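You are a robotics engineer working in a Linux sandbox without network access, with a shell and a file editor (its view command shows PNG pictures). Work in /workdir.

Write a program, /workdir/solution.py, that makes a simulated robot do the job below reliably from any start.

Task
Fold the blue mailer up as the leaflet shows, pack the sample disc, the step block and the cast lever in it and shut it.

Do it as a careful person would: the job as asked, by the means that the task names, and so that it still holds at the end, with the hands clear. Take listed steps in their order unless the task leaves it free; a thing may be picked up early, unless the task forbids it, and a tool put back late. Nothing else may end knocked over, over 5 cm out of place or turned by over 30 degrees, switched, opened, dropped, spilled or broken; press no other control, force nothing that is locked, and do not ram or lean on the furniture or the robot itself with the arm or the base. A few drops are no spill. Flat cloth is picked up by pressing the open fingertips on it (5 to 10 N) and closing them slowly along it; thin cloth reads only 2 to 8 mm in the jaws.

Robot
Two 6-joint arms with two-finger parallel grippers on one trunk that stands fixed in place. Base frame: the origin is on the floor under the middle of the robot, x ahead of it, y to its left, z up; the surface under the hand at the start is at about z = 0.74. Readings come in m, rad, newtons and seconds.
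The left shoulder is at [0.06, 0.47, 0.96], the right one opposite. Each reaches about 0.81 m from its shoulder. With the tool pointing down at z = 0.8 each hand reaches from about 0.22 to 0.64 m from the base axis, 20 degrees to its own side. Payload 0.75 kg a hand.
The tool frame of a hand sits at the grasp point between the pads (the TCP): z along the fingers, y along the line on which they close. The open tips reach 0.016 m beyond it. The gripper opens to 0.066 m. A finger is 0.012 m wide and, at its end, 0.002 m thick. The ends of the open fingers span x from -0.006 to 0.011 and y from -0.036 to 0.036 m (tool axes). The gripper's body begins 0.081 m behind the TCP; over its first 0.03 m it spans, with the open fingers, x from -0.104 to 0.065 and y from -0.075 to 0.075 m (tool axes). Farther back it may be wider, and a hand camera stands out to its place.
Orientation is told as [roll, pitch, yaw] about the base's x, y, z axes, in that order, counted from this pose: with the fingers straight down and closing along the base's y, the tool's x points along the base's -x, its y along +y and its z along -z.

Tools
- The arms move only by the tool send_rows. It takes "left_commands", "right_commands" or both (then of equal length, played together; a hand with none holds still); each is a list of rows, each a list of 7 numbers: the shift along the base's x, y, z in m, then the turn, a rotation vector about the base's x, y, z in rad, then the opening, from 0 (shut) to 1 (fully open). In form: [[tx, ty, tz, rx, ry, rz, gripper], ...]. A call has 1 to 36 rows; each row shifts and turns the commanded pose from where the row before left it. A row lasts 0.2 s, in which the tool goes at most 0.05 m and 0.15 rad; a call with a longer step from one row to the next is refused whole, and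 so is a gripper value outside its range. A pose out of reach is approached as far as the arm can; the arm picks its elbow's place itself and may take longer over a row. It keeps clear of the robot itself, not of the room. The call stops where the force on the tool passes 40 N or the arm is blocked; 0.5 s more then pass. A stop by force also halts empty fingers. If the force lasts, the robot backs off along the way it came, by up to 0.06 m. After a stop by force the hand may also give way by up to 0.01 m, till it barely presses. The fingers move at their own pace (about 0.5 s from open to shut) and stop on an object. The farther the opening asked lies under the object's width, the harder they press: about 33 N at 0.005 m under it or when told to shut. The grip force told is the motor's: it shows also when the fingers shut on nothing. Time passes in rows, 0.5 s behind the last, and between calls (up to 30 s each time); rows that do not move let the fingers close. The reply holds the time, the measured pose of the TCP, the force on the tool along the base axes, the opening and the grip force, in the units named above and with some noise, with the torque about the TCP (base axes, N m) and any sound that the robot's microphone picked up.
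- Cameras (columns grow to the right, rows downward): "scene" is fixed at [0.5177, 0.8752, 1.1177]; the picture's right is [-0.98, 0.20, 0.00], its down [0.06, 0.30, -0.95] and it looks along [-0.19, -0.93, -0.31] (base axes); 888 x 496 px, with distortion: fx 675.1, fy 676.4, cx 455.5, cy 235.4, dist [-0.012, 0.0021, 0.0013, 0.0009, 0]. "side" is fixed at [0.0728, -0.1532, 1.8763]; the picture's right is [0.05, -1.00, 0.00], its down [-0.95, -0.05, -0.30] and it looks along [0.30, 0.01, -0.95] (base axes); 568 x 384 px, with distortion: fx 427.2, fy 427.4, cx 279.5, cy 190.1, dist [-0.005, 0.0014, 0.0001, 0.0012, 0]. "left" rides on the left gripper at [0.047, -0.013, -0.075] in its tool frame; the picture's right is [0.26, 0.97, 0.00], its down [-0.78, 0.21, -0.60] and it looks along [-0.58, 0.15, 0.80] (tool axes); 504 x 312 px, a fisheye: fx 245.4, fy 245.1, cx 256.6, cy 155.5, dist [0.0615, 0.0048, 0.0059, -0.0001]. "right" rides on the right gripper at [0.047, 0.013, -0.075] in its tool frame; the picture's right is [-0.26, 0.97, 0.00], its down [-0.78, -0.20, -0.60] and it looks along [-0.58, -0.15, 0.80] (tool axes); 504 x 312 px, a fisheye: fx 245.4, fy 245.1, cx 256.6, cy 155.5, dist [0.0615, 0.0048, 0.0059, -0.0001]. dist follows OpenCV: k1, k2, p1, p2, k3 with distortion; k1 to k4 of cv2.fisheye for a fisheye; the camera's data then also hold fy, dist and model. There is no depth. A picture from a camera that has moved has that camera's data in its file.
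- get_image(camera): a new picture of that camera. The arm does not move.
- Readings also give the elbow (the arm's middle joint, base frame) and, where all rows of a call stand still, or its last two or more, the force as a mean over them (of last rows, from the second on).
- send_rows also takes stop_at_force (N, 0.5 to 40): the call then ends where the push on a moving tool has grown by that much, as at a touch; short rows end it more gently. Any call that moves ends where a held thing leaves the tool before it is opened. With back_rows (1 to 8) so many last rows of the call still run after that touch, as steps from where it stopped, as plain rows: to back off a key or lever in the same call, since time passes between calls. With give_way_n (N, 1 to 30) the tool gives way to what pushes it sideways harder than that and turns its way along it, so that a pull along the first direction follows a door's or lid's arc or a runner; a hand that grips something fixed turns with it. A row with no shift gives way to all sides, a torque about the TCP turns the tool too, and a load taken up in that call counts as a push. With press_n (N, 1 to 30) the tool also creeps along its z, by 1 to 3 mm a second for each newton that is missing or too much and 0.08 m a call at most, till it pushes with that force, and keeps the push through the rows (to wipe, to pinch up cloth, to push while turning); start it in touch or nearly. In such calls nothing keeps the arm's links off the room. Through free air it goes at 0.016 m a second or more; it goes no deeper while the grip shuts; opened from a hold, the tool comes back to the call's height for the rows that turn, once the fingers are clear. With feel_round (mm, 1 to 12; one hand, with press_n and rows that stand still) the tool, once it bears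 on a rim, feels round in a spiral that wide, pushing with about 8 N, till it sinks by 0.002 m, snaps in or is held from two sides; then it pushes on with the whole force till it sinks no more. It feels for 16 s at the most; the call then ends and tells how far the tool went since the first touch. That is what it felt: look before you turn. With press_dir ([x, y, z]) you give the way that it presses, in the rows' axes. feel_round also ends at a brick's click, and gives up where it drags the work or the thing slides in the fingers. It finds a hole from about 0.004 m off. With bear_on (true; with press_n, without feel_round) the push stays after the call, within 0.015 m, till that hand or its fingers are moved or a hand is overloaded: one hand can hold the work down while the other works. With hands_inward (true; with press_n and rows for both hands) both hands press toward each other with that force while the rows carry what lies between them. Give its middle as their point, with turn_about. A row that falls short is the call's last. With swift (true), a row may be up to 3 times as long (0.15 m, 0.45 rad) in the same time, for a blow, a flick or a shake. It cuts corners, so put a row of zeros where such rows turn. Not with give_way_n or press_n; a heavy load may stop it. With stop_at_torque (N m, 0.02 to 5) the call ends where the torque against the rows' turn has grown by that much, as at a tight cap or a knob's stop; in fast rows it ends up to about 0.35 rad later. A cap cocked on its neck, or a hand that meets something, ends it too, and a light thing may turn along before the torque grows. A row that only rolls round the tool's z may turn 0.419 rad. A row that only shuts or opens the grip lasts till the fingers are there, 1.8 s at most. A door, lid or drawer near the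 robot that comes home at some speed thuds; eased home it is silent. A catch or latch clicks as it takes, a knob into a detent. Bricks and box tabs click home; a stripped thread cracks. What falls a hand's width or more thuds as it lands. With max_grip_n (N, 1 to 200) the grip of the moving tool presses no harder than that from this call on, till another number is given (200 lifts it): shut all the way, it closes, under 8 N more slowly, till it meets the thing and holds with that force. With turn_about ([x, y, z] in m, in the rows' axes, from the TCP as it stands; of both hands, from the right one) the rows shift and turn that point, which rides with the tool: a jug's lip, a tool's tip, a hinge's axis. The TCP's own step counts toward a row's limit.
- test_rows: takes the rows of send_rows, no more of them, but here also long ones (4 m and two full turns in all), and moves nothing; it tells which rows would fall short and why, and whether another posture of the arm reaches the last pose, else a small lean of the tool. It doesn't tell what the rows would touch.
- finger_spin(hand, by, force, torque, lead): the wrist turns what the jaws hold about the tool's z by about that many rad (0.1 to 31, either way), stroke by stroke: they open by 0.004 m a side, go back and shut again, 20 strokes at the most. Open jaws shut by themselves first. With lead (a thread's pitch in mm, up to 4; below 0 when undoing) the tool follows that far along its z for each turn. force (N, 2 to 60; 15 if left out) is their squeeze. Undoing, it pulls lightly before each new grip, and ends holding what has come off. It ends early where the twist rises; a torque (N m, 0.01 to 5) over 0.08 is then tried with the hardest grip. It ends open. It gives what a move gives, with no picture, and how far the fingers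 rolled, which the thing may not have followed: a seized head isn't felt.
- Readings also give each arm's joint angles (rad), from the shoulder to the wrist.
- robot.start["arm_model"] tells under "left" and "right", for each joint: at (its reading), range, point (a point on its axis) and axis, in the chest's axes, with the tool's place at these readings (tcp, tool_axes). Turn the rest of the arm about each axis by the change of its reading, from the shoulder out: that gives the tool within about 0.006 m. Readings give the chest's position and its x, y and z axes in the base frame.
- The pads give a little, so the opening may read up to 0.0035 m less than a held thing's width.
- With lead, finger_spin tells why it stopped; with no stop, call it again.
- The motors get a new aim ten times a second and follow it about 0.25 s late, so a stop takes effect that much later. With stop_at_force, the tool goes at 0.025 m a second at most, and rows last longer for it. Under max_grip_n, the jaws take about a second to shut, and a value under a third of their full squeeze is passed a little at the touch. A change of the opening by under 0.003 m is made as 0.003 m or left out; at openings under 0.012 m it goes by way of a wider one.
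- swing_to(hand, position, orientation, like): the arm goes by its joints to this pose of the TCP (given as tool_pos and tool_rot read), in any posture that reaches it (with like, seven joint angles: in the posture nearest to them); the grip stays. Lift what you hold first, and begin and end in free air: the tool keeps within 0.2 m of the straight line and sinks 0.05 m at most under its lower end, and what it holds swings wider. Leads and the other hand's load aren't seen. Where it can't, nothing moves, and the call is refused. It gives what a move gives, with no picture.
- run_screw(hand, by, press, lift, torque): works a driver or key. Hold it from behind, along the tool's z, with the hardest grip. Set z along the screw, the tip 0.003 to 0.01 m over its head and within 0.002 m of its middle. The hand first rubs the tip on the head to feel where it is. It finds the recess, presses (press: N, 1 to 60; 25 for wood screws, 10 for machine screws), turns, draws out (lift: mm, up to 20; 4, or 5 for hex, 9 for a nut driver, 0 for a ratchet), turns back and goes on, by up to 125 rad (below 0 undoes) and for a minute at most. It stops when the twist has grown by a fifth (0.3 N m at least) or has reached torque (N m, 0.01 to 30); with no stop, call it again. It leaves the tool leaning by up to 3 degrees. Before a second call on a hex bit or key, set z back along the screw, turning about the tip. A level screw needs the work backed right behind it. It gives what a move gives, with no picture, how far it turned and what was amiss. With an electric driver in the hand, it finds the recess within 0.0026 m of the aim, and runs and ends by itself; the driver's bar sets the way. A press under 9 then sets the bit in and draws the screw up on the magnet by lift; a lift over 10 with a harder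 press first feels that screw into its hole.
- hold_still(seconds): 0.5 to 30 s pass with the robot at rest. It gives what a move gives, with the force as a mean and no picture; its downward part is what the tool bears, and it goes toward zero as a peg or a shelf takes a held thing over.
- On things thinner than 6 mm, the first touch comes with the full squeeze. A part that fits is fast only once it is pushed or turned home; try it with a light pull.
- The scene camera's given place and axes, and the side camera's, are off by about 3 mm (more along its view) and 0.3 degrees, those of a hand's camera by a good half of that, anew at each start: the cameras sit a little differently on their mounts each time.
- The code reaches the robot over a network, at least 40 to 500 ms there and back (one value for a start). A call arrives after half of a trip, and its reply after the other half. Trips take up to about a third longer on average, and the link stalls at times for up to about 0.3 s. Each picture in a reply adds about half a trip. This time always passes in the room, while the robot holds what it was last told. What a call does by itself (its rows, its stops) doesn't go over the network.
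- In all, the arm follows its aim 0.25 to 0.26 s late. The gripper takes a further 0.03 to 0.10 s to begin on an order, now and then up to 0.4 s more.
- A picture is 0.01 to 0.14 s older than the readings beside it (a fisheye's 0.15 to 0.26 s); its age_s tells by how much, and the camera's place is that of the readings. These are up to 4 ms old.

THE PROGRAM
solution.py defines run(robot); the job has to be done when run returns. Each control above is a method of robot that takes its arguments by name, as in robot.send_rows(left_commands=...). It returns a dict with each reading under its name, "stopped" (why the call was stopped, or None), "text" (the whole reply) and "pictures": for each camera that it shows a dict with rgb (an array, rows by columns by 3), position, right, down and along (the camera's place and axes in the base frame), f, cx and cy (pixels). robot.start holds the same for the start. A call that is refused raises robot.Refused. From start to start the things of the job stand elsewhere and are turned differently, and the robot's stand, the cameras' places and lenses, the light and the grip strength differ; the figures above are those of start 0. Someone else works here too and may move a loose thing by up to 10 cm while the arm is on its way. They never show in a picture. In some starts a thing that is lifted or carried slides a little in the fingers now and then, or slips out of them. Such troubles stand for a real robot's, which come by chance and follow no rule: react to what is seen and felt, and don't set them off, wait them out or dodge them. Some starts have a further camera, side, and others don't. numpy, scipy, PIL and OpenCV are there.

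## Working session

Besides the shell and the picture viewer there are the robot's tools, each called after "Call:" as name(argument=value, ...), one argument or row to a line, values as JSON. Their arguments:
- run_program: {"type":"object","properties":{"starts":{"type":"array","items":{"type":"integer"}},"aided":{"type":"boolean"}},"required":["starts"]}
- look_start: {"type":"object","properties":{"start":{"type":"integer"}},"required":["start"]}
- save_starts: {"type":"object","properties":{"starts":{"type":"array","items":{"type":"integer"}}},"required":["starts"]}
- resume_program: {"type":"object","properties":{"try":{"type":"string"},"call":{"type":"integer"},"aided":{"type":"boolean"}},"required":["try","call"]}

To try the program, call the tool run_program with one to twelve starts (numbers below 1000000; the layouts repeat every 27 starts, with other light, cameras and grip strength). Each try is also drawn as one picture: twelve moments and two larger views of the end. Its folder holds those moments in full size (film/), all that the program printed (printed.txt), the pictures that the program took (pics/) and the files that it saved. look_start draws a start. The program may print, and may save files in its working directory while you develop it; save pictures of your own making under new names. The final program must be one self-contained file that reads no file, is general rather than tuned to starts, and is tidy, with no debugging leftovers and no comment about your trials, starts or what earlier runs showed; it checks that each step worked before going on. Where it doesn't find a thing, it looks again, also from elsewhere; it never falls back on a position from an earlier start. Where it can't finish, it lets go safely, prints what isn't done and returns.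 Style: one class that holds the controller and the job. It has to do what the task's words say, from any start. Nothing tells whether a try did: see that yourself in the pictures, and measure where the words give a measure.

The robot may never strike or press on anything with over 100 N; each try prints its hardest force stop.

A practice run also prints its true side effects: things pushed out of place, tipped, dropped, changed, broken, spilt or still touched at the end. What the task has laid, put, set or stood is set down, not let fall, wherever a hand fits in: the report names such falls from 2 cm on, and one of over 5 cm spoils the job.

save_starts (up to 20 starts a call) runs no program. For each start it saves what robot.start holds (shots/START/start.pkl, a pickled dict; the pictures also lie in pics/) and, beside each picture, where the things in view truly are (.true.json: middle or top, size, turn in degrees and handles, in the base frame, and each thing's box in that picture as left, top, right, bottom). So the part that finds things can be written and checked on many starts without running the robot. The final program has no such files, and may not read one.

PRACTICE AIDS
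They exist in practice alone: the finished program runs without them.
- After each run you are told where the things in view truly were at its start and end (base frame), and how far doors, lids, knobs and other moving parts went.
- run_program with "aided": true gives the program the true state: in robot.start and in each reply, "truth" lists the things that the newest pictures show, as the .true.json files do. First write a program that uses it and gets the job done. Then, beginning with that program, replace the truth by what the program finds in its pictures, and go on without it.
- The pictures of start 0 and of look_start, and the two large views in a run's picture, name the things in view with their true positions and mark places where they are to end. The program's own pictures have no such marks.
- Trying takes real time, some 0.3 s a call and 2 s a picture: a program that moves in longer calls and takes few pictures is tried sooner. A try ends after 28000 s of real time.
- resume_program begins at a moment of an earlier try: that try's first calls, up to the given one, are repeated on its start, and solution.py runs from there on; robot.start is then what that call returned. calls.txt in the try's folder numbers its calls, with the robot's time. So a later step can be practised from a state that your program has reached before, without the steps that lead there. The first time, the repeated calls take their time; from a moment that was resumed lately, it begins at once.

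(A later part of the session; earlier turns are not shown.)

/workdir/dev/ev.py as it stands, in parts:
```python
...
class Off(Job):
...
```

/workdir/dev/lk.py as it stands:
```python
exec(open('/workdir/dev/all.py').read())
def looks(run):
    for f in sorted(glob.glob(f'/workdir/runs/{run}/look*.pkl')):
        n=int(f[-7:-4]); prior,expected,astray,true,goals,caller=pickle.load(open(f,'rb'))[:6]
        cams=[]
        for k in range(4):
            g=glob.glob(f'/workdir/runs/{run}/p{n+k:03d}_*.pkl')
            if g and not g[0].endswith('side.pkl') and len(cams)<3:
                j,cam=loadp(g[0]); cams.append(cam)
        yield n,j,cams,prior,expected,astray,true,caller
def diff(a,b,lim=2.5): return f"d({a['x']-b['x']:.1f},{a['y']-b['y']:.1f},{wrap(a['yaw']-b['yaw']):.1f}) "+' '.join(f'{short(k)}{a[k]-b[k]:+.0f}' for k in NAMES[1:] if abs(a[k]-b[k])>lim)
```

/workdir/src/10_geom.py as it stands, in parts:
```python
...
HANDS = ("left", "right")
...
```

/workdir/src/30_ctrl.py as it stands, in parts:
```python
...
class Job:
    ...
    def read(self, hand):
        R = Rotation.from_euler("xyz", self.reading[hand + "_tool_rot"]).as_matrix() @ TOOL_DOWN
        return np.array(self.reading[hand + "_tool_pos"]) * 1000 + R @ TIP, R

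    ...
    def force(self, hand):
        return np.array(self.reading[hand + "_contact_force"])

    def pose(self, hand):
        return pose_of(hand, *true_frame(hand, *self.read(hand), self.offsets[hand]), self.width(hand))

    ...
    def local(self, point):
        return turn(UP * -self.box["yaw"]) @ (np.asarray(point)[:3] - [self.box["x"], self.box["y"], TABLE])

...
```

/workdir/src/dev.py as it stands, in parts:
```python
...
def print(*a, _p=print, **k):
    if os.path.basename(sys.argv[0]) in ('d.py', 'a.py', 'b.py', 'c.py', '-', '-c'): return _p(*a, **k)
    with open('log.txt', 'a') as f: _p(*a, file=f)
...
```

View /tmp/m.png

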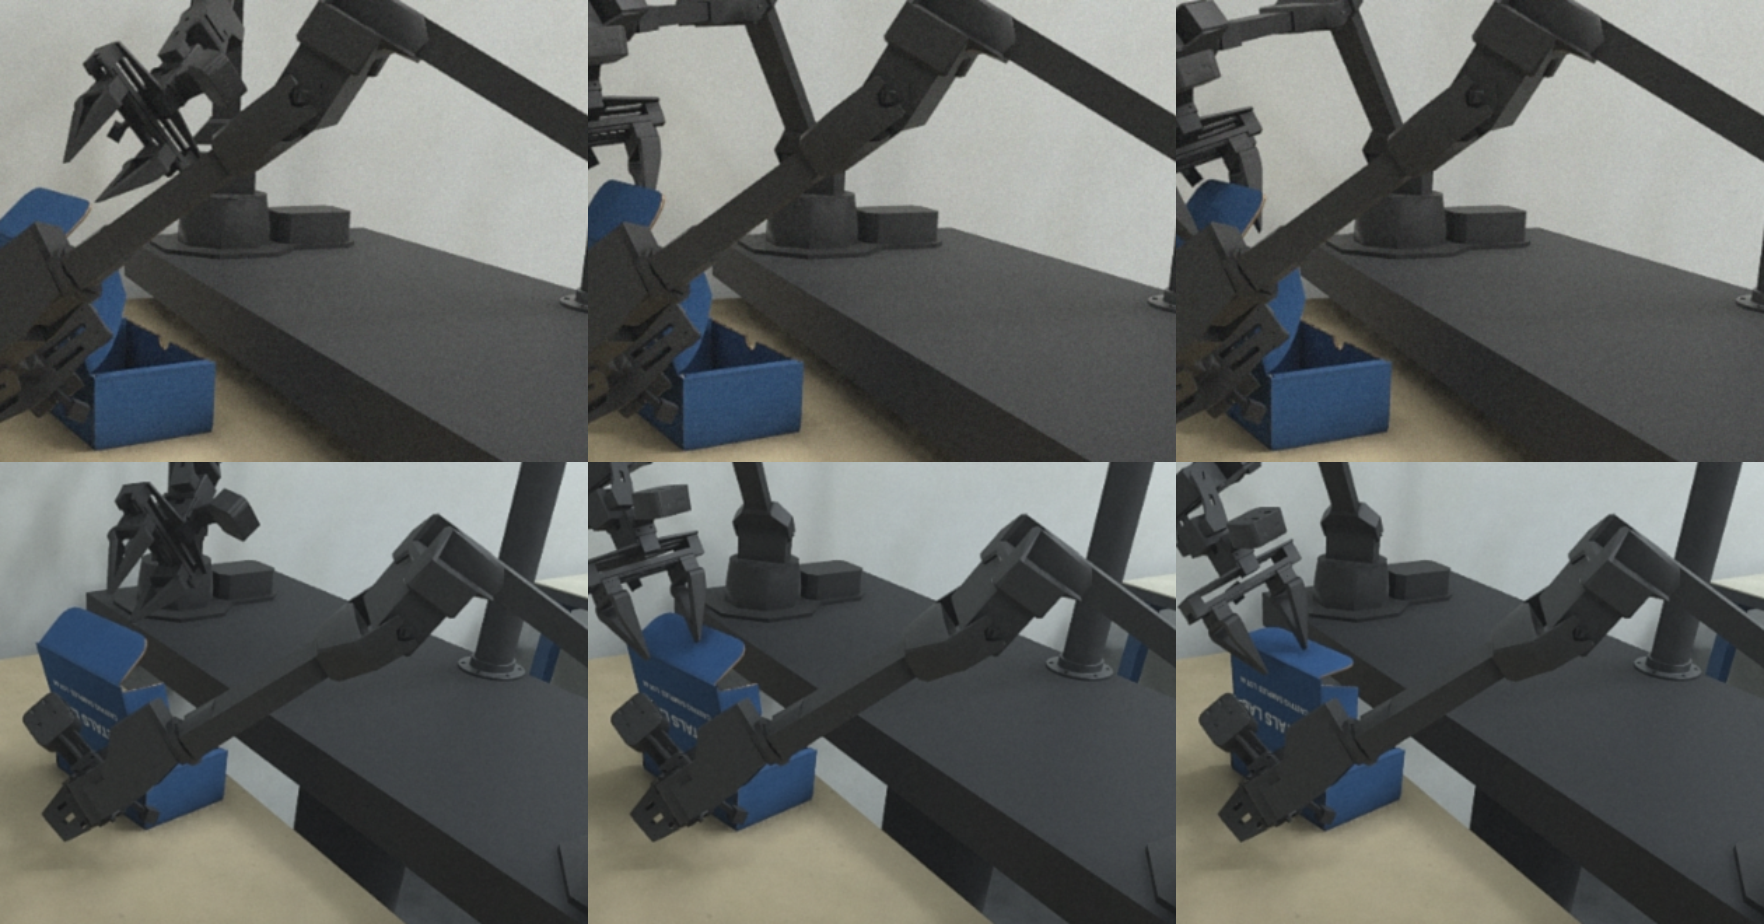

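```bash
cd /workdir; cat > /tmp/a.py <<'EOF'
exec(open('/workdir/dev/ev.py').read())
for run,ns in (('081_start1',range(374,382)),):
    st=pickle.load(open(f'/workdir/runs/{run}/state.pkl','rb'))
    for n in ns:
        j=Off(); j.__dict__.update(pickle.loads(st[n]))
        for h in HANDS:
            p=j.pose(h); print(n,h[0],j.local(p),p[3:7],'goal',j.local(j.goal[h]),j.goal[h][3:7],'F',j.force(h),np.degrees(j.reading[h+'_joint angles']))
        print(j.reading['text'][-300:] if n==379 else '')
EOF
python3 /tmp/a.py; ls runs/081_start1/film; sed -n 374,381p runs/081_start1/calls.txt
```

```text
374 l [-15.6  96.3  24.3] [ 10.5   2.5 -14.7   9.1] goal [-15.9  96.4  26. ] [ 10.8   2.3 -15.1   0. ] F [ 1.  -0.6  0.3] [ 55.5  35.6   0.   94.5 -17.   48.4  46.7]
374 r [-61.  -61.8  47. ] [ 3.6 12.9 74.7  2.1] goal [-61.4 -60.   47.9] [ 3.6 13.5 75.   0. ] F [-1.1 -5.4 11.5] [ 64.1  31.    0.   97.8   4.4  36.  -12.2]

375 l [-17.6  97.3   9.2] [ 10.    2.8 -14.5   9.1] goal [-15.6  96.3  18.3] [ 10.5   2.5 -14.7   0. ] F [ 4.  -1.4 14.9] [ 55.4  37.4   0.   94.7 -17.1  46.9  47.3]
375 r [-61.  -61.4  46.9] [ 3.6 13.  74.7  2.1] goal [-61.4 -60.   47.9] [ 3.6 13.5 75.   0. ] F [-1.7 -3.3 11. ] [ 64.1  31.    0.   97.7   4.4  36.  -12.2]

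376 l [-17.6  97.3   9.2] [ 10.    2.8 -14.5   9.1] goal [-15.6  96.3  18.3] [ 10.5   2.5 -14.7   0. ] F [ 4.  -1.4 14.9] [ 55.4  37.4   0.   94.7 -17.1  46.9  47.3]
376 r [-61.  -61.4  46.9] [ 3.6 13.  74.7  2.1] goal [-61.4 -60.   47.9] [ 3.6 13.5 75.   0. ] F [-1.7 -3.3 11. ] [ 64.1  31.    0.   97.7   4.4  36.  -12.2]

377 l [-18.3 100.5   6. ] [  9.9   3.6 -14.7  30.2] goal [-15.6  96.3  18.3] [ 10.5   2.5 -14.7  30. ] F [ 0.   0.6 -2.2] [ 55.4  37.9   0.   94.6 -17.5  47.4  47.4]
377 r [-61.1 -61.4  46.9] [ 3.5 12.9 74.8  2.1] goal [-61.4 -60.   47.9] [ 3.6 13.5 75.   0. ] F [-1.6 -3.8 11.9] [ 64.2  31.1   0.   97.7   4.4  36.1 -12.3]

378 l [-20.3 102.   82.7] [  8.9   5.7 -15.3  30.2] goal [-18.3 100.5  96. ] [  9.9   3.6 -14.7  30. ] F [  2.1  -2.6 -18.3] [ 55.5  30.1   0.   91.  -15.4  60.8  43.2]
378 r [-62.8 -57.1  49.3] [ 3.8 13.7 75.3  2.1] goal [-61.4 -60.   47.9] [ 3.6 13.5 75.   0. ] F [-0.7 -0.4 12.4] [ 64.5  31.    0.   97.4   4.5  35.6 -12.5]

379 l [-40.5 114.   60.8] [  4.3   4.7 -27.9  36.3] goal [-40.5 114.   60.8] [  4.3   4.7 -27.9  66. ] F [ 0.7 -0.5  0. ] [ 54.1  29.7   0.   96.4 -10.8  57.   27.3]
379 r [-67.5 -56.6  47.1] [ 3.5 13.5 76.8  2.1] goal [-67.5 -56.6  47.1] [ 3.5 13.5 76.8  0. ] F [-1.2 -0.9  1.4] [ 65.   31.3   0.   97.3   4.7  35.8 -13.6]
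]
left joints allow a turn about the tool's z of: [3.491, -2.443]
chest position: [0.0001, -0.0002, 0.96]
chest axes: [[1.0, 0.0, 0.0], [0.0, 1.0, 0.0], [0.0, 0.0, 1.0]]
stops so far: 2, the hardest at 40 N
stopped in row 4 (left hand): the arm was blocked; the commanded pose is now the measured one
380 l [-41.7 113.   59.7] [  4.    4.5 -28.3  48.5] goal [-40.5 114.   60.8] [  4.3   4.7 -27.9  48.3] F [ 1.2 -1.1  0.8] [ 54.   29.7   0.   96.5 -10.3  56.8  26.6]
380 r [-66.5 -56.4  47.4] [ 3.4 13.7 76.5 14.1] goal [-67.5 -56.6  47.1] [ 3.5 13.5 76.8 14.1] F [ 0.   0.9 -0.2] [ 64.8  31.3   0.   97.3   4.8  35.7 -13.5]

381 l [-45.8 111.8  92.9] [  3.2   5.2 -28.3  48.5] goal [-42.5 110.  100.5] [  4.3   4.7 -27.9  48.3] F [ 0.3  0.5 -1. ] [54.4 26.5  0.  94.6 -9.5 63.  25.9]
381 r [-65.5 -66.5  84.1] [ 3.5 13.  76.1 14.1] goal [-67.5 -66.2  85.9] [ 3.5 13.5 76.8 14.1] F [ 2.   2.7 -2. ] [ 64.6  26.    0.   98.    3.8  40.8 -12.5]

00_0s.png
01_44s.png
02_93s.png
03_157s.png
04_236s.png
05_357s.png
06_460s.png
07_532s.png
08_580s.png
09_635s.png
10_692s.png
11_728s.png
374 658.3 s send_rows
375 661.7 s send_rows
376 661.9 s get_image
377 663.8 s send_rows
378 665.1 s send_rows
379 666.5 s send_rows
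380 668.0 s send_rows
381 669.0 s send_rows
```

```bash
cd /workdir; for r in runs/07[89]_* runs/08*_*; do [ -f $r/log.txt ] && grep -A4 -E "^ *[0-9]+ 16 [lr] at" $r/log.txt | grep -v "^grip" | sed -E 's/ +/ /g' | cut -c1-120 | tr '\n' '|' | sed "s#^#$r #; s/--|/\n   /g"; echo; done | grep -v '^$' | cut -c1-330; cd runs/081_start1; python3 -c "
import cv2,numpy as np,glob
ims=[cv2.imread('p376_scene.png'),cv2.imread('p388_scene.png')]
cv2.imwrite('/tmp/m.png',np.hstack(ims))"
```

```text
runs/080_start0 373 16 l at [-16.1 99.1 20.9] err [-2.4 1.6 -5.1] F [-0.6 1. -0.7] w 9.2| # 374 ['heard: click, click']|374 l at [-18. 99.5 15.7] err [-1.9 0.4 0.8] F [ 1.1 1.1 -25.4] w 9.2|90.3 79.9 100.4 tab 91.87 1.48 heard: click, click|
runs/080_start5 393 16 l at [-17.3 97.1 22.3] err [-2.8 1.4 -3.7] F [-2.6 3.3 1. ] w 9.0| # 394 ['heard: click, click']|394 l at [-20.3 97.7 10.9] err [-3.1 0.6 -5.4] F [ -1.5 5.3 -19.4] w 9.5|90.3 79.7 100.6 tab 91.88 1.50 heard: click, click|
runs/081_start1 374 16 l at [-15.6 96.3 24.3] err [ 0.3 -0.1 -1.7] F [-1.1 0.3 -0.3] w 9.1| # 375 ['heard: click, click']|375 l at [-17.6 97.3 9.2] err [-2. 1. -9.1] F [ -4.2 0.3 -14.9] w 9.1|90.3 81.1 99.2 tab 91.85 1.33 heard: click, click|
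   412 16 l at [-14.8 101.7 25.6] err [-0.8 0.5 -0.4] F [ 0.5 -0.1 0.8] w 9.3|413 l at [-18.1 102.8 10.2] err [-3.3 1.1 -9.4] F [ -4. 5.1 -15.7] w 9.3|90.3 81.8 98.6 tab 91.96 1.25 |417 11 l at [-29.3 111.8 12.7] err [-11.2 9. -13.3] F [-1.7 2.9 1.6] w 9.7|
runs/081_start17 346 16 l at [-15. 96.3 15.6] err [ -5.7 1.3 -10.4] F [ 0. -0.5 0.2] w 8.9| # 347 ['heard: click, click']|347 l at [-16.2 96. 2.8] err [-1.2 -0.3 -6.9] F [ -4.8 4.7 -20.3] w 9.2|90.3 80.4 99.9 tab 91.86 1.42 heard: click, click|
runs/081_start2 350 16 l at [-17.9 96.7 19.6] err [-4.3 2.1 -6.4] F [-1.7 3.4 -0.1] w 9.2| # 351 ['heard: click, click']|351 l at [-20.3 96.9 14.8] err [-2.4 0.2 1.2] F [ 2.8 1.8 -26.9] w 9.2|90.3 80.5 99.8 tab 91.86 1.41 heard: click, click|
   432 16 r at [-17.3 -97.4 20. ] err [-5.1 -2.9 -6. ] F [1.1 0.6 0. ] w 8.6| # 433 ['heard: click, click']|433 r at [-23.4 -97.2 9.1] err [-6.2 0.2 -4.8] F [ 2.5 -2.4 -26.7] w 9.2|90.3 79.6 100.7 tab 91.88 1.51 heard: click, click|
runs/081_start20 390 16 l at [-19. 98.6 19.2] err [-4.6 1.4 -6.8] F [-2.7 2.5 0.2] w 9.2| # 391 ['heard: click, click']|391 l at [-21.2 99.1 11.2] err [-2.3 0.4 -1.9] F [ -0.1 2.8 -21.5] w 9.4|90.3 79.9 100.4 tab 91.87 1.48 heard: click, click|
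   470 16 r at [-16.9 -97.5 19.9] err [-2.8 -2.5 -6.1] F [-0.3 -2.8 -0.7] w 8.8| # 471 ['heard: click, click']|471 r at [-24.5 -98.1 7.7] err [-7.6 -0.6 -6.3] F [ 2.4 -2.9 -21.5] w 9.6|90.3 79.9 100.4 tab 91.87 1.48 heard: click, click|
```

View /tmp/m.png

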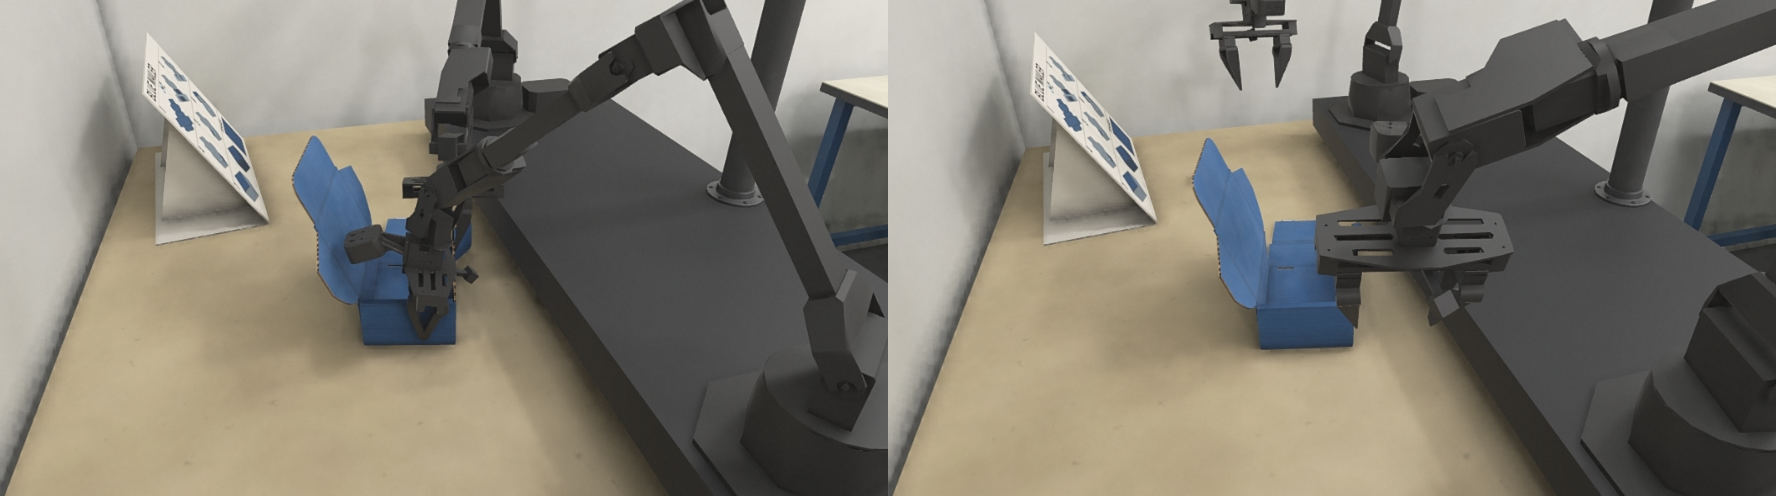

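```bash
cd /workdir; cat > /tmp/a.py <<'EOF'
exec(open('/workdir/dev/ev.py').read())
for run,n0 in (('081_start1',375),('081_start17',347),('081_start2',351),('081_start20',391),('081_start2',433),('081_start20',471),('080_start5',394)):
    st=pickle.load(open(f'/workdir/runs/{run}/state.pkl','rb')); print(run)
    for n in (n0-3,n0-2,n0-1,n0,n0+2,n0+3):
        j=Off(); j.__dict__.update(pickle.loads(st[n])); o=''
        for h in HANDS:
            p=j.pose(h); o+=f" {h[0]} {j.local(p)} cmd-meas {j.sent[h][0]-j.read(h)[0]} F {j.force(h)}"
        print(n,re.sub(' +',' ',o))
EOF
python3 /tmp/a.py
```

```text
081_start1
372  l [-15.7 96.7 8.5] cmd-meas [ 1.2 -0.2 3.5] F [ 1.7 -3.2 -2.2] r [-60.9 -61.9 46.9] cmd-meas [ -4. -4.8 -13.3] F [-1.7 -4.5 12.3]
373  l [-16. 96.9 23.7] cmd-meas [ 2.3 -2.7 8.5] F [ 0.5 -0.9 -1.9] r [-60.9 -61.8 46.9] cmd-meas [ -4. -4.9 -13.3] F [ 0. -4.2 13. ]
374  l [-15.6 96.3 24.3] cmd-meas [ 2.1 -2. 7.9] F [ 1. -0.6 0.3] r [-61. -61.8 47. ] cmd-meas [ -3.8 -5. -13.4] F [-1.1 -5.4 11.5]
375  l [-17.6 97.3 9.2] cmd-meas [-12.4 16.5 -23.6] F [ 4. -1.4 14.9] r [-61. -61.4 46.9] cmd-meas [ -3.9 -5.3 -13.3] F [-1.7 -3.3 11. ]
377  l [-18.3 100.5 6. ] cmd-meas [ 2.2 -3.6 7.8] F [ 0. 0.6 -2.2] r [-61.1 -61.4 46.9] cmd-meas [ -3.8 -5.4 -13.3] F [-1.6 -3.8 11.9]
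378  l [-20.3 102. 82.7] cmd-meas [ 3.3 -3.5 19.5] F [ 2.1 -2.6 -18.3] r [-62.8 -57.1 49.3] cmd-meas [ -3.2 -10. -15.8] F [-0.7 -0.4 12.4]
081_start17
344  l [-10.3 93.9 14.4] cmd-meas [2.7 0.7 4.4] F [0.4 0. 1.4] r [-61.2 -62. 47. ] cmd-meas [ -4.1 -3.9 -12.5] F [-1.7 -2.7 7.5]
345  l [-15.2 96.6 14.6] cmd-meas [ 7. -4.7 17.5] F [ 0. 0.5 -1.3] r [-61.5 -61.9 46.9] cmd-meas [ -3.8 -4.1 -12.5] F [-0.9 -0.4 4.5]
346  l [-15. 96.3 15.6] cmd-meas [ 6.8 -4.4 16.5] F [ 0.1 0.5 -0.2] r [-61.4 -61.6 47. ] cmd-meas [ -4. -4.3 -12.5] F [-0.5 -2.7 7.3]
347  l [-16.2 96. 2.8] cmd-meas [-12.9 20.2 -27.9] F [ 3.4 -5.8 20.3] r [-61.4 -61.5 46.9] cmd-meas [ -4.1 -4.4 -12.4] F [ 0.1 -1.6 5.4]
349  l [-14.6 98.9 4.4] cmd-meas [-0.4 -1.3 0.8] F [-0.3 0.3 -0.6] r [-61.6 -61.6 46.9] cmd-meas [ -3.9 -4.4 -12.4] F [-1.2 -1.8 8.4]
350  l [-12.7 98.1 95.8] cmd-meas [ 0.2 -0.2 5.1] F [ 0.4 0. -2.4] r [-62.4 -60.5 46.8] cmd-meas [ -3.4 -5.7 -12.3] F [0.6 1.3 5.1]
081_start2
348  l [-13.9 94.9 8.2] cmd-meas [ 1.6 -0.4 4.1] F [ 1.3 -3.2 -1.5] r [-62.3 -61.4 46.9] cmd-meas [ -4. -5.1 -13.3] F [ 0. -0.7 7.7]
349  l [-19.3 97.3 18. ] cmd-meas [ 7. -6.2 14.5] F [-0.7 -3.2 -4.5] r [-63.3 -60.7 47.2] cmd-meas [ -3.2 -6. -13.6] F [0.2 0.8 6.8]
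350  l [-17.9 96.7 19.6] cmd-meas [ 5.8 -5.2 13. ] F [ 0.7 -3.7 0.1] r [-63.3 -60.5 47.3] cmd-meas [ -3.3 -6.2 -13.7] F [ 0.8 -0.3 7.7]
351  l [-20.3 96.9 14.8] cmd-meas [-12. 18.3 -35.8] F [-3.2 -1. 26.9] r [-63.2 -60.4 47. ] cmd-meas [ -3.4 -6.3 -13.4] F [0.7 0.2 6.7]
353  l [-18.4 103.9 5.8] cmd-meas [-0.7 -6.4 3.6] F [ 0.5 -0.8 -1.5] r [-63.6 -60.3 47.1] cmd-meas [ -3. -6.5 -13.5] F [ 0. -0.4 8.5]
354  l [-12.8 103.2 103.8] cmd-meas [-3.4 0.8 -1.5] F [ 0.3 -0.1 -1.5] r [-63.8 -60.3 47.1] cmd-meas [ -2.8 -6.5 -13.5] F [-0.4 -0.6 8. ]
081_start20
388  l [-16. 96.7 8.7] cmd-meas [3.2 0.1 4.3] F [ 0.9 -3.9 -0.6] r [-62.5 -60.5 48.4] cmd-meas [ -3.5 -5.7 -14.5] F [-0.2 0.5 10. ]
389  l [-20.1 98.1 17.6] cmd-meas [ 7.5 -4.2 14.4] F [-0.5 -1.9 -4.1] r [-63.4 -60. 48.4] cmd-meas [ -2.7 -6.5 -14.5] F [-0.3 0.9 9.6]
390  l [-19. 98.6 19.2] cmd-meas [ 6.3 -4.4 12.9] F [ 1.9 -3.1 -0.2] r [-63.4 -59.9 48.5] cmd-meas [ -2.8 -6.6 -14.6] F [-0.7 -1. 10.3]
391  l [-21.2 99.1 11.2] cmd-meas [-11.9 18. -31.2] F [-0.6 -2.7 21.5] r [-63.4 -59.5 48.2] cmd-meas [ -2.9 -7. -14.3] F [0.5 1.8 8.7]
393  l [-18.8 105.3 6.2] cmd-meas [-1.1 -5.4 2.7] F [ 0.7 0.3 -1.4] r [-63.3 -59.7 48.2] cmd-meas [ -3. -6.7 -14.3] F [-0.3 -0.9 10.3]
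394  l [-15. 104.1 101.8] cmd-meas [-1.5 0.6 0.8] F [ 1.3 -0.5 -1.6] r [-63.5 -59.7 48.2] cmd-meas [ -2.8 -6.8 -14.3] F [ 0.4 -1.5 9.3]
081_start2
430  l [-14.5 94.1 39.2] cmd-meas [ -4.3 3.6 -12.1] F [-0.5 0.5 8.2] r [-13.8 -95.7 7.4] cmd-meas [2.7 1.5 5.3] F [ 2.1 4.2 -2. ]
431  l [-15.8 93. 39.4] cmd-meas [ -3.2 4.9 -12.3] F [ 1. -0.2 3.9] r [-17.8 -98. 17.3] cmd-meas [ 6.8 6.8 15.1] F [-0.4 1.1 -3.2]
432  l [-15.8 92.9 39.4] cmd-meas [ -3.2 5. -12.3] F [-0.7 1.4 8.3] r [-17.3 -97.4 20. ] cmd-meas [ 6.3 6.1 12.4] F [-0.9 -0.9 0. ]
433  l [-17.7 91.8 39.1] cmd-meas [ -1.7 6.6 -12.1] F [ 0.9 -1.1 6.3] r [-23.4 -97.2 9.1] cmd-meas [ -7.9 -17.7 -28.5] F [-3. 1.7 26.7]
435  l [-17.1 92.5 39.1] cmd-meas [ -2.1 5.8 -12. ] F [-1.4 0.3 8.7] r [ -18.3 -103.4 7. ] cmd-meas [0.3 5.1 2.7] F [-1. -0.8 -0.8]
436  l [-17. 92.6 39.1] cmd-meas [ -2.1 5.7 -12. ] F [-1.1 1. 8.6] r [ -13.9 -101.2 102. ] cmd-meas [-1.9 -1.7 1.3] F [-0.1 0.1 -1.6]
081_start20
468  l [-12.2 95. 38.7] cmd-meas [ -4.6 5.1 -11.3] F [-0.7 -1. 7.8] r [-14.8 -94.8 10.3] cmd-meas [ 2.1 -0.1 4. ] F [ 0.7 2.5 -0.9]
469  l [-13. 93.9 38.8] cmd-meas [ -4.1 6.3 -11.5] F [ 0. -1.3 4.6] r [-18. -97. 18.4] cmd-meas [ 5.3 4.7 13.4] F [-0.3 3.6 -4.5]
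470  l [-12.9 93.8 38.8] cmd-meas [ -4.2 6.4 -11.5] F [-0.7 0.3 7.9] r [-16.9 -97.5 19.9] cmd-meas [ 4.2 4.9 11.9] F [-0.4 2.8 0.7]
471  l [-15.7 92.1 38.4] cmd-meas [ -1.9 8.7 -11.1] F [ 0.4 -2.1 4.6] r [-24.5 -98.1 7.7] cmd-meas [ -6.7 -15.8 -25.6] F [-3.1 2.2 21.5]
473  l [-15.5 92.7 38.4] cmd-meas [ -2. 8.1 -11.1] F [-0.7 0. 7.9] r [ -17.4 -104.4 7.7] cmd-meas [-0.7 5.7 1.9] F [-0.1 -1.3 -0.7]
474  l [-15.5 92.7 38.4] cmd-meas [ -2. 8.1 -11.1] F [-0.8 -0.2 8.9] r [ -13.7 -101.6 100.7] cmd-meas [-1. -2.1 3.2] F [-0.2 0.7 -2.6]
080_start5
391  l [-15.3 95.4 7.5] cmd-meas [2.2 0.1 3.7] F [ 1.8 -3.6 -1.8] r [-61.5 -60.6 46.7] cmd-meas [ -3.7 -5. -12.7] F [-0.1 -1.2 9.1]
392  l [-19. 97.2 20.9] cmd-meas [ 6.3 -4.8 11.6] F [-0.3 -3. -4.8] r [-62.1 -60.2 47.1] cmd-meas [ -3.3 -5.5 -13.1] F [-0.7 -0.5 8.7]
393  l [-17.3 97.1 22.3] cmd-meas [ 4.7 -4.3 10.1] F [ 1.7 -3.9 -1. ] r [-62. -60. 47.1] cmd-meas [ -3.5 -5.6 -13.1] F [ 0.3 -0.6 7.7]
394  l [-20.3 97.7 10.9] cmd-meas [-11. 17.7 -28.2] F [ 0.1 -5.5 19.4] r [-62.2 -59.7 46.9] cmd-meas [ -3.3 -6. -12.9] F [-0.7 0.1 5.8]
396  l [-19.8 97.7 11.5] cmd-meas [ 3.1 -0.4 0.5] F [-0.7 -1.3 -0.1] r [-62.3 -59.7 47. ] cmd-meas [ -3.2 -6. -13. ] F [-0.9 -1. 9.5]
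397  l [-16.5 101.9 12.2] cmd-meas [-1.2 -3.6 -0.2] F [-0.3 -0.2 0. ] r [-62. -59.7 46.9] cmd-meas [ -3.5 -5.9 -12.9] F [0.6 0.8 7.9]
```

```bash
cd /workdir; grep -h "out of reach" runs/081_start2/log.txt runs/080_*/log.txt | cut -c1-200 | head; echo; for s in 20 17 1; do grep -h "out of reach" runs/081_start$s/log.txt | cut -c1-170 | head -3; done; grep -h "^ *#" runs/081_*/log.txt runs/080_*/log.txt | grep -v "out of reach" | sed -E 's/^ *# [0-9]+ //; s/row [0-9]+/row N/' | cut -c1-110 | sort | uniq -c
```

```text
   # 93 ["left hand out of reach, approached as far as the arm can: row 12 (row 12: the arm can't take that pose from this posture; short by 0.005 m and 0.017 rad)"]
   # 324 ['right hand out of reach, approached as far as the arm can: row 33 (row 33: the arm is stretched; short by 0.013 m and 0.087 rad)']
   # 325 ['right hand out of reach, approached as far as the arm can: row 1 (row 1: the arm is stretched; short by 0.045 m and 0.14 rad)']
   # 326 ['right hand out of reach, approached as far as the arm can: row 1 (row 1: the arm is stretched; short by 0.038 m and 0.105 rad)']
   # 327 ['right hand out of reach, approached as far as the arm can: row 1 (row 1: joint 2 at its end (1 is at the shoulder); short by 0.036 m and 0.105 rad)']
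   # 328 ['right hand out of reach, approached as far as the arm can: row 1 (row 1: joint 2 at its end (1 is at the shoulder); short by 0.042 m and 0.122 rad)']
   # 329 ['right hand out of reach, approached as far as the arm can: row 1 (row 1: joint 2 at its end (1 is at the shoulder); short by 0.038 m and 0.105 rad)']
   # 330 ['right hand out of reach, approached as far as the arm can: row 1 (row 1: joint 2 at its end (1 is at the shoulder); short by 0.045 m and 0.14 rad)']
   # 331 ['right hand out of reach, approached as far as the arm can: row 1 (row 1: joint 2 at its end (1 is at the shoulder); short by 0.045 m and 0.14 rad)']
   # 332 ['right hand out of reach, approached as far as the arm can: row 1 (row 1: joint 2 at its end (1 is at the shoulder); short by 0.046 m and 0.122 rad)']

   # 739 ["right hand out of reach, approached as far as the arm can: row 1 (row 1: the arm would meet the robot's body; short by 0.003 m and 0.0 rad)"]
   # 741 ["right hand out of reach, approached as far as the arm can: row 1 (row 1: the arm would meet the robot's body; short by 0.039 m and 0.035 rad)"]
   # 743 ["right hand out of reach, approached as far as the arm can: row 1 (row 1: the arm would meet the robot's body; short by 0.044 m and 0.035 rad)"]
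   # 340 ['left hand out of reach, approached as far as the arm can: row 20 (row 20: the arm would meet the other arm; short by 0.003 m and 0.017 rad)']
   # 695 ['left hand out of reach, approached as far as the arm can: row 11 (row 11: joint 2 at its end (1 is at the shoulder); short by 0.039 m and 0.07 rad)']
   # 696 ['left hand out of reach, approached as far as the arm can: row 1 (row 1: joint 2 at its end (1 is at the shoulder); short by 0.048 m and 0.14 rad)']
      9 ['heard: click, click']
      1 ['stopped in row N (left hand): the arm was blocked; the commanded pose is now the measured one']
      1 ['stopped in row N (left hand): the force on the tool passed its limit at 40 N (the readings are from after th
      1 ['stopped in row N (left hand): the force on the tool passed its limit at 45 N (the readings are from after th
      2 ['stopped in row N (left hand): the held thing left the tool; the commanded pose is now the measured one']
      1 ['stopped in row N (right hand): the arm was blocked (hand on something outside); the commanded pose is now th
      2 ['stopped in row N (right hand): the force on the tool passed its limit at 40 N (the readings are from after t
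      1 ['stopped in row N (right hand): the force on the tool passed its limit at 41 N (the readings are from after t
      1 ['stopped in row N (right hand): the force on the tool passed its limit at 43 N (the readings are from after t
      1 ['stopped in row N (right hand): the force on the tool passed its limit at 45 N (the readings are from after t
      1 ['stopped in row N (right hand): the force on the tool passed its limit at 49 N (the readings are from after t
      5 ['stopped in row N (right hand): the held thing left the tool; the commanded pose is now the measured one']
```

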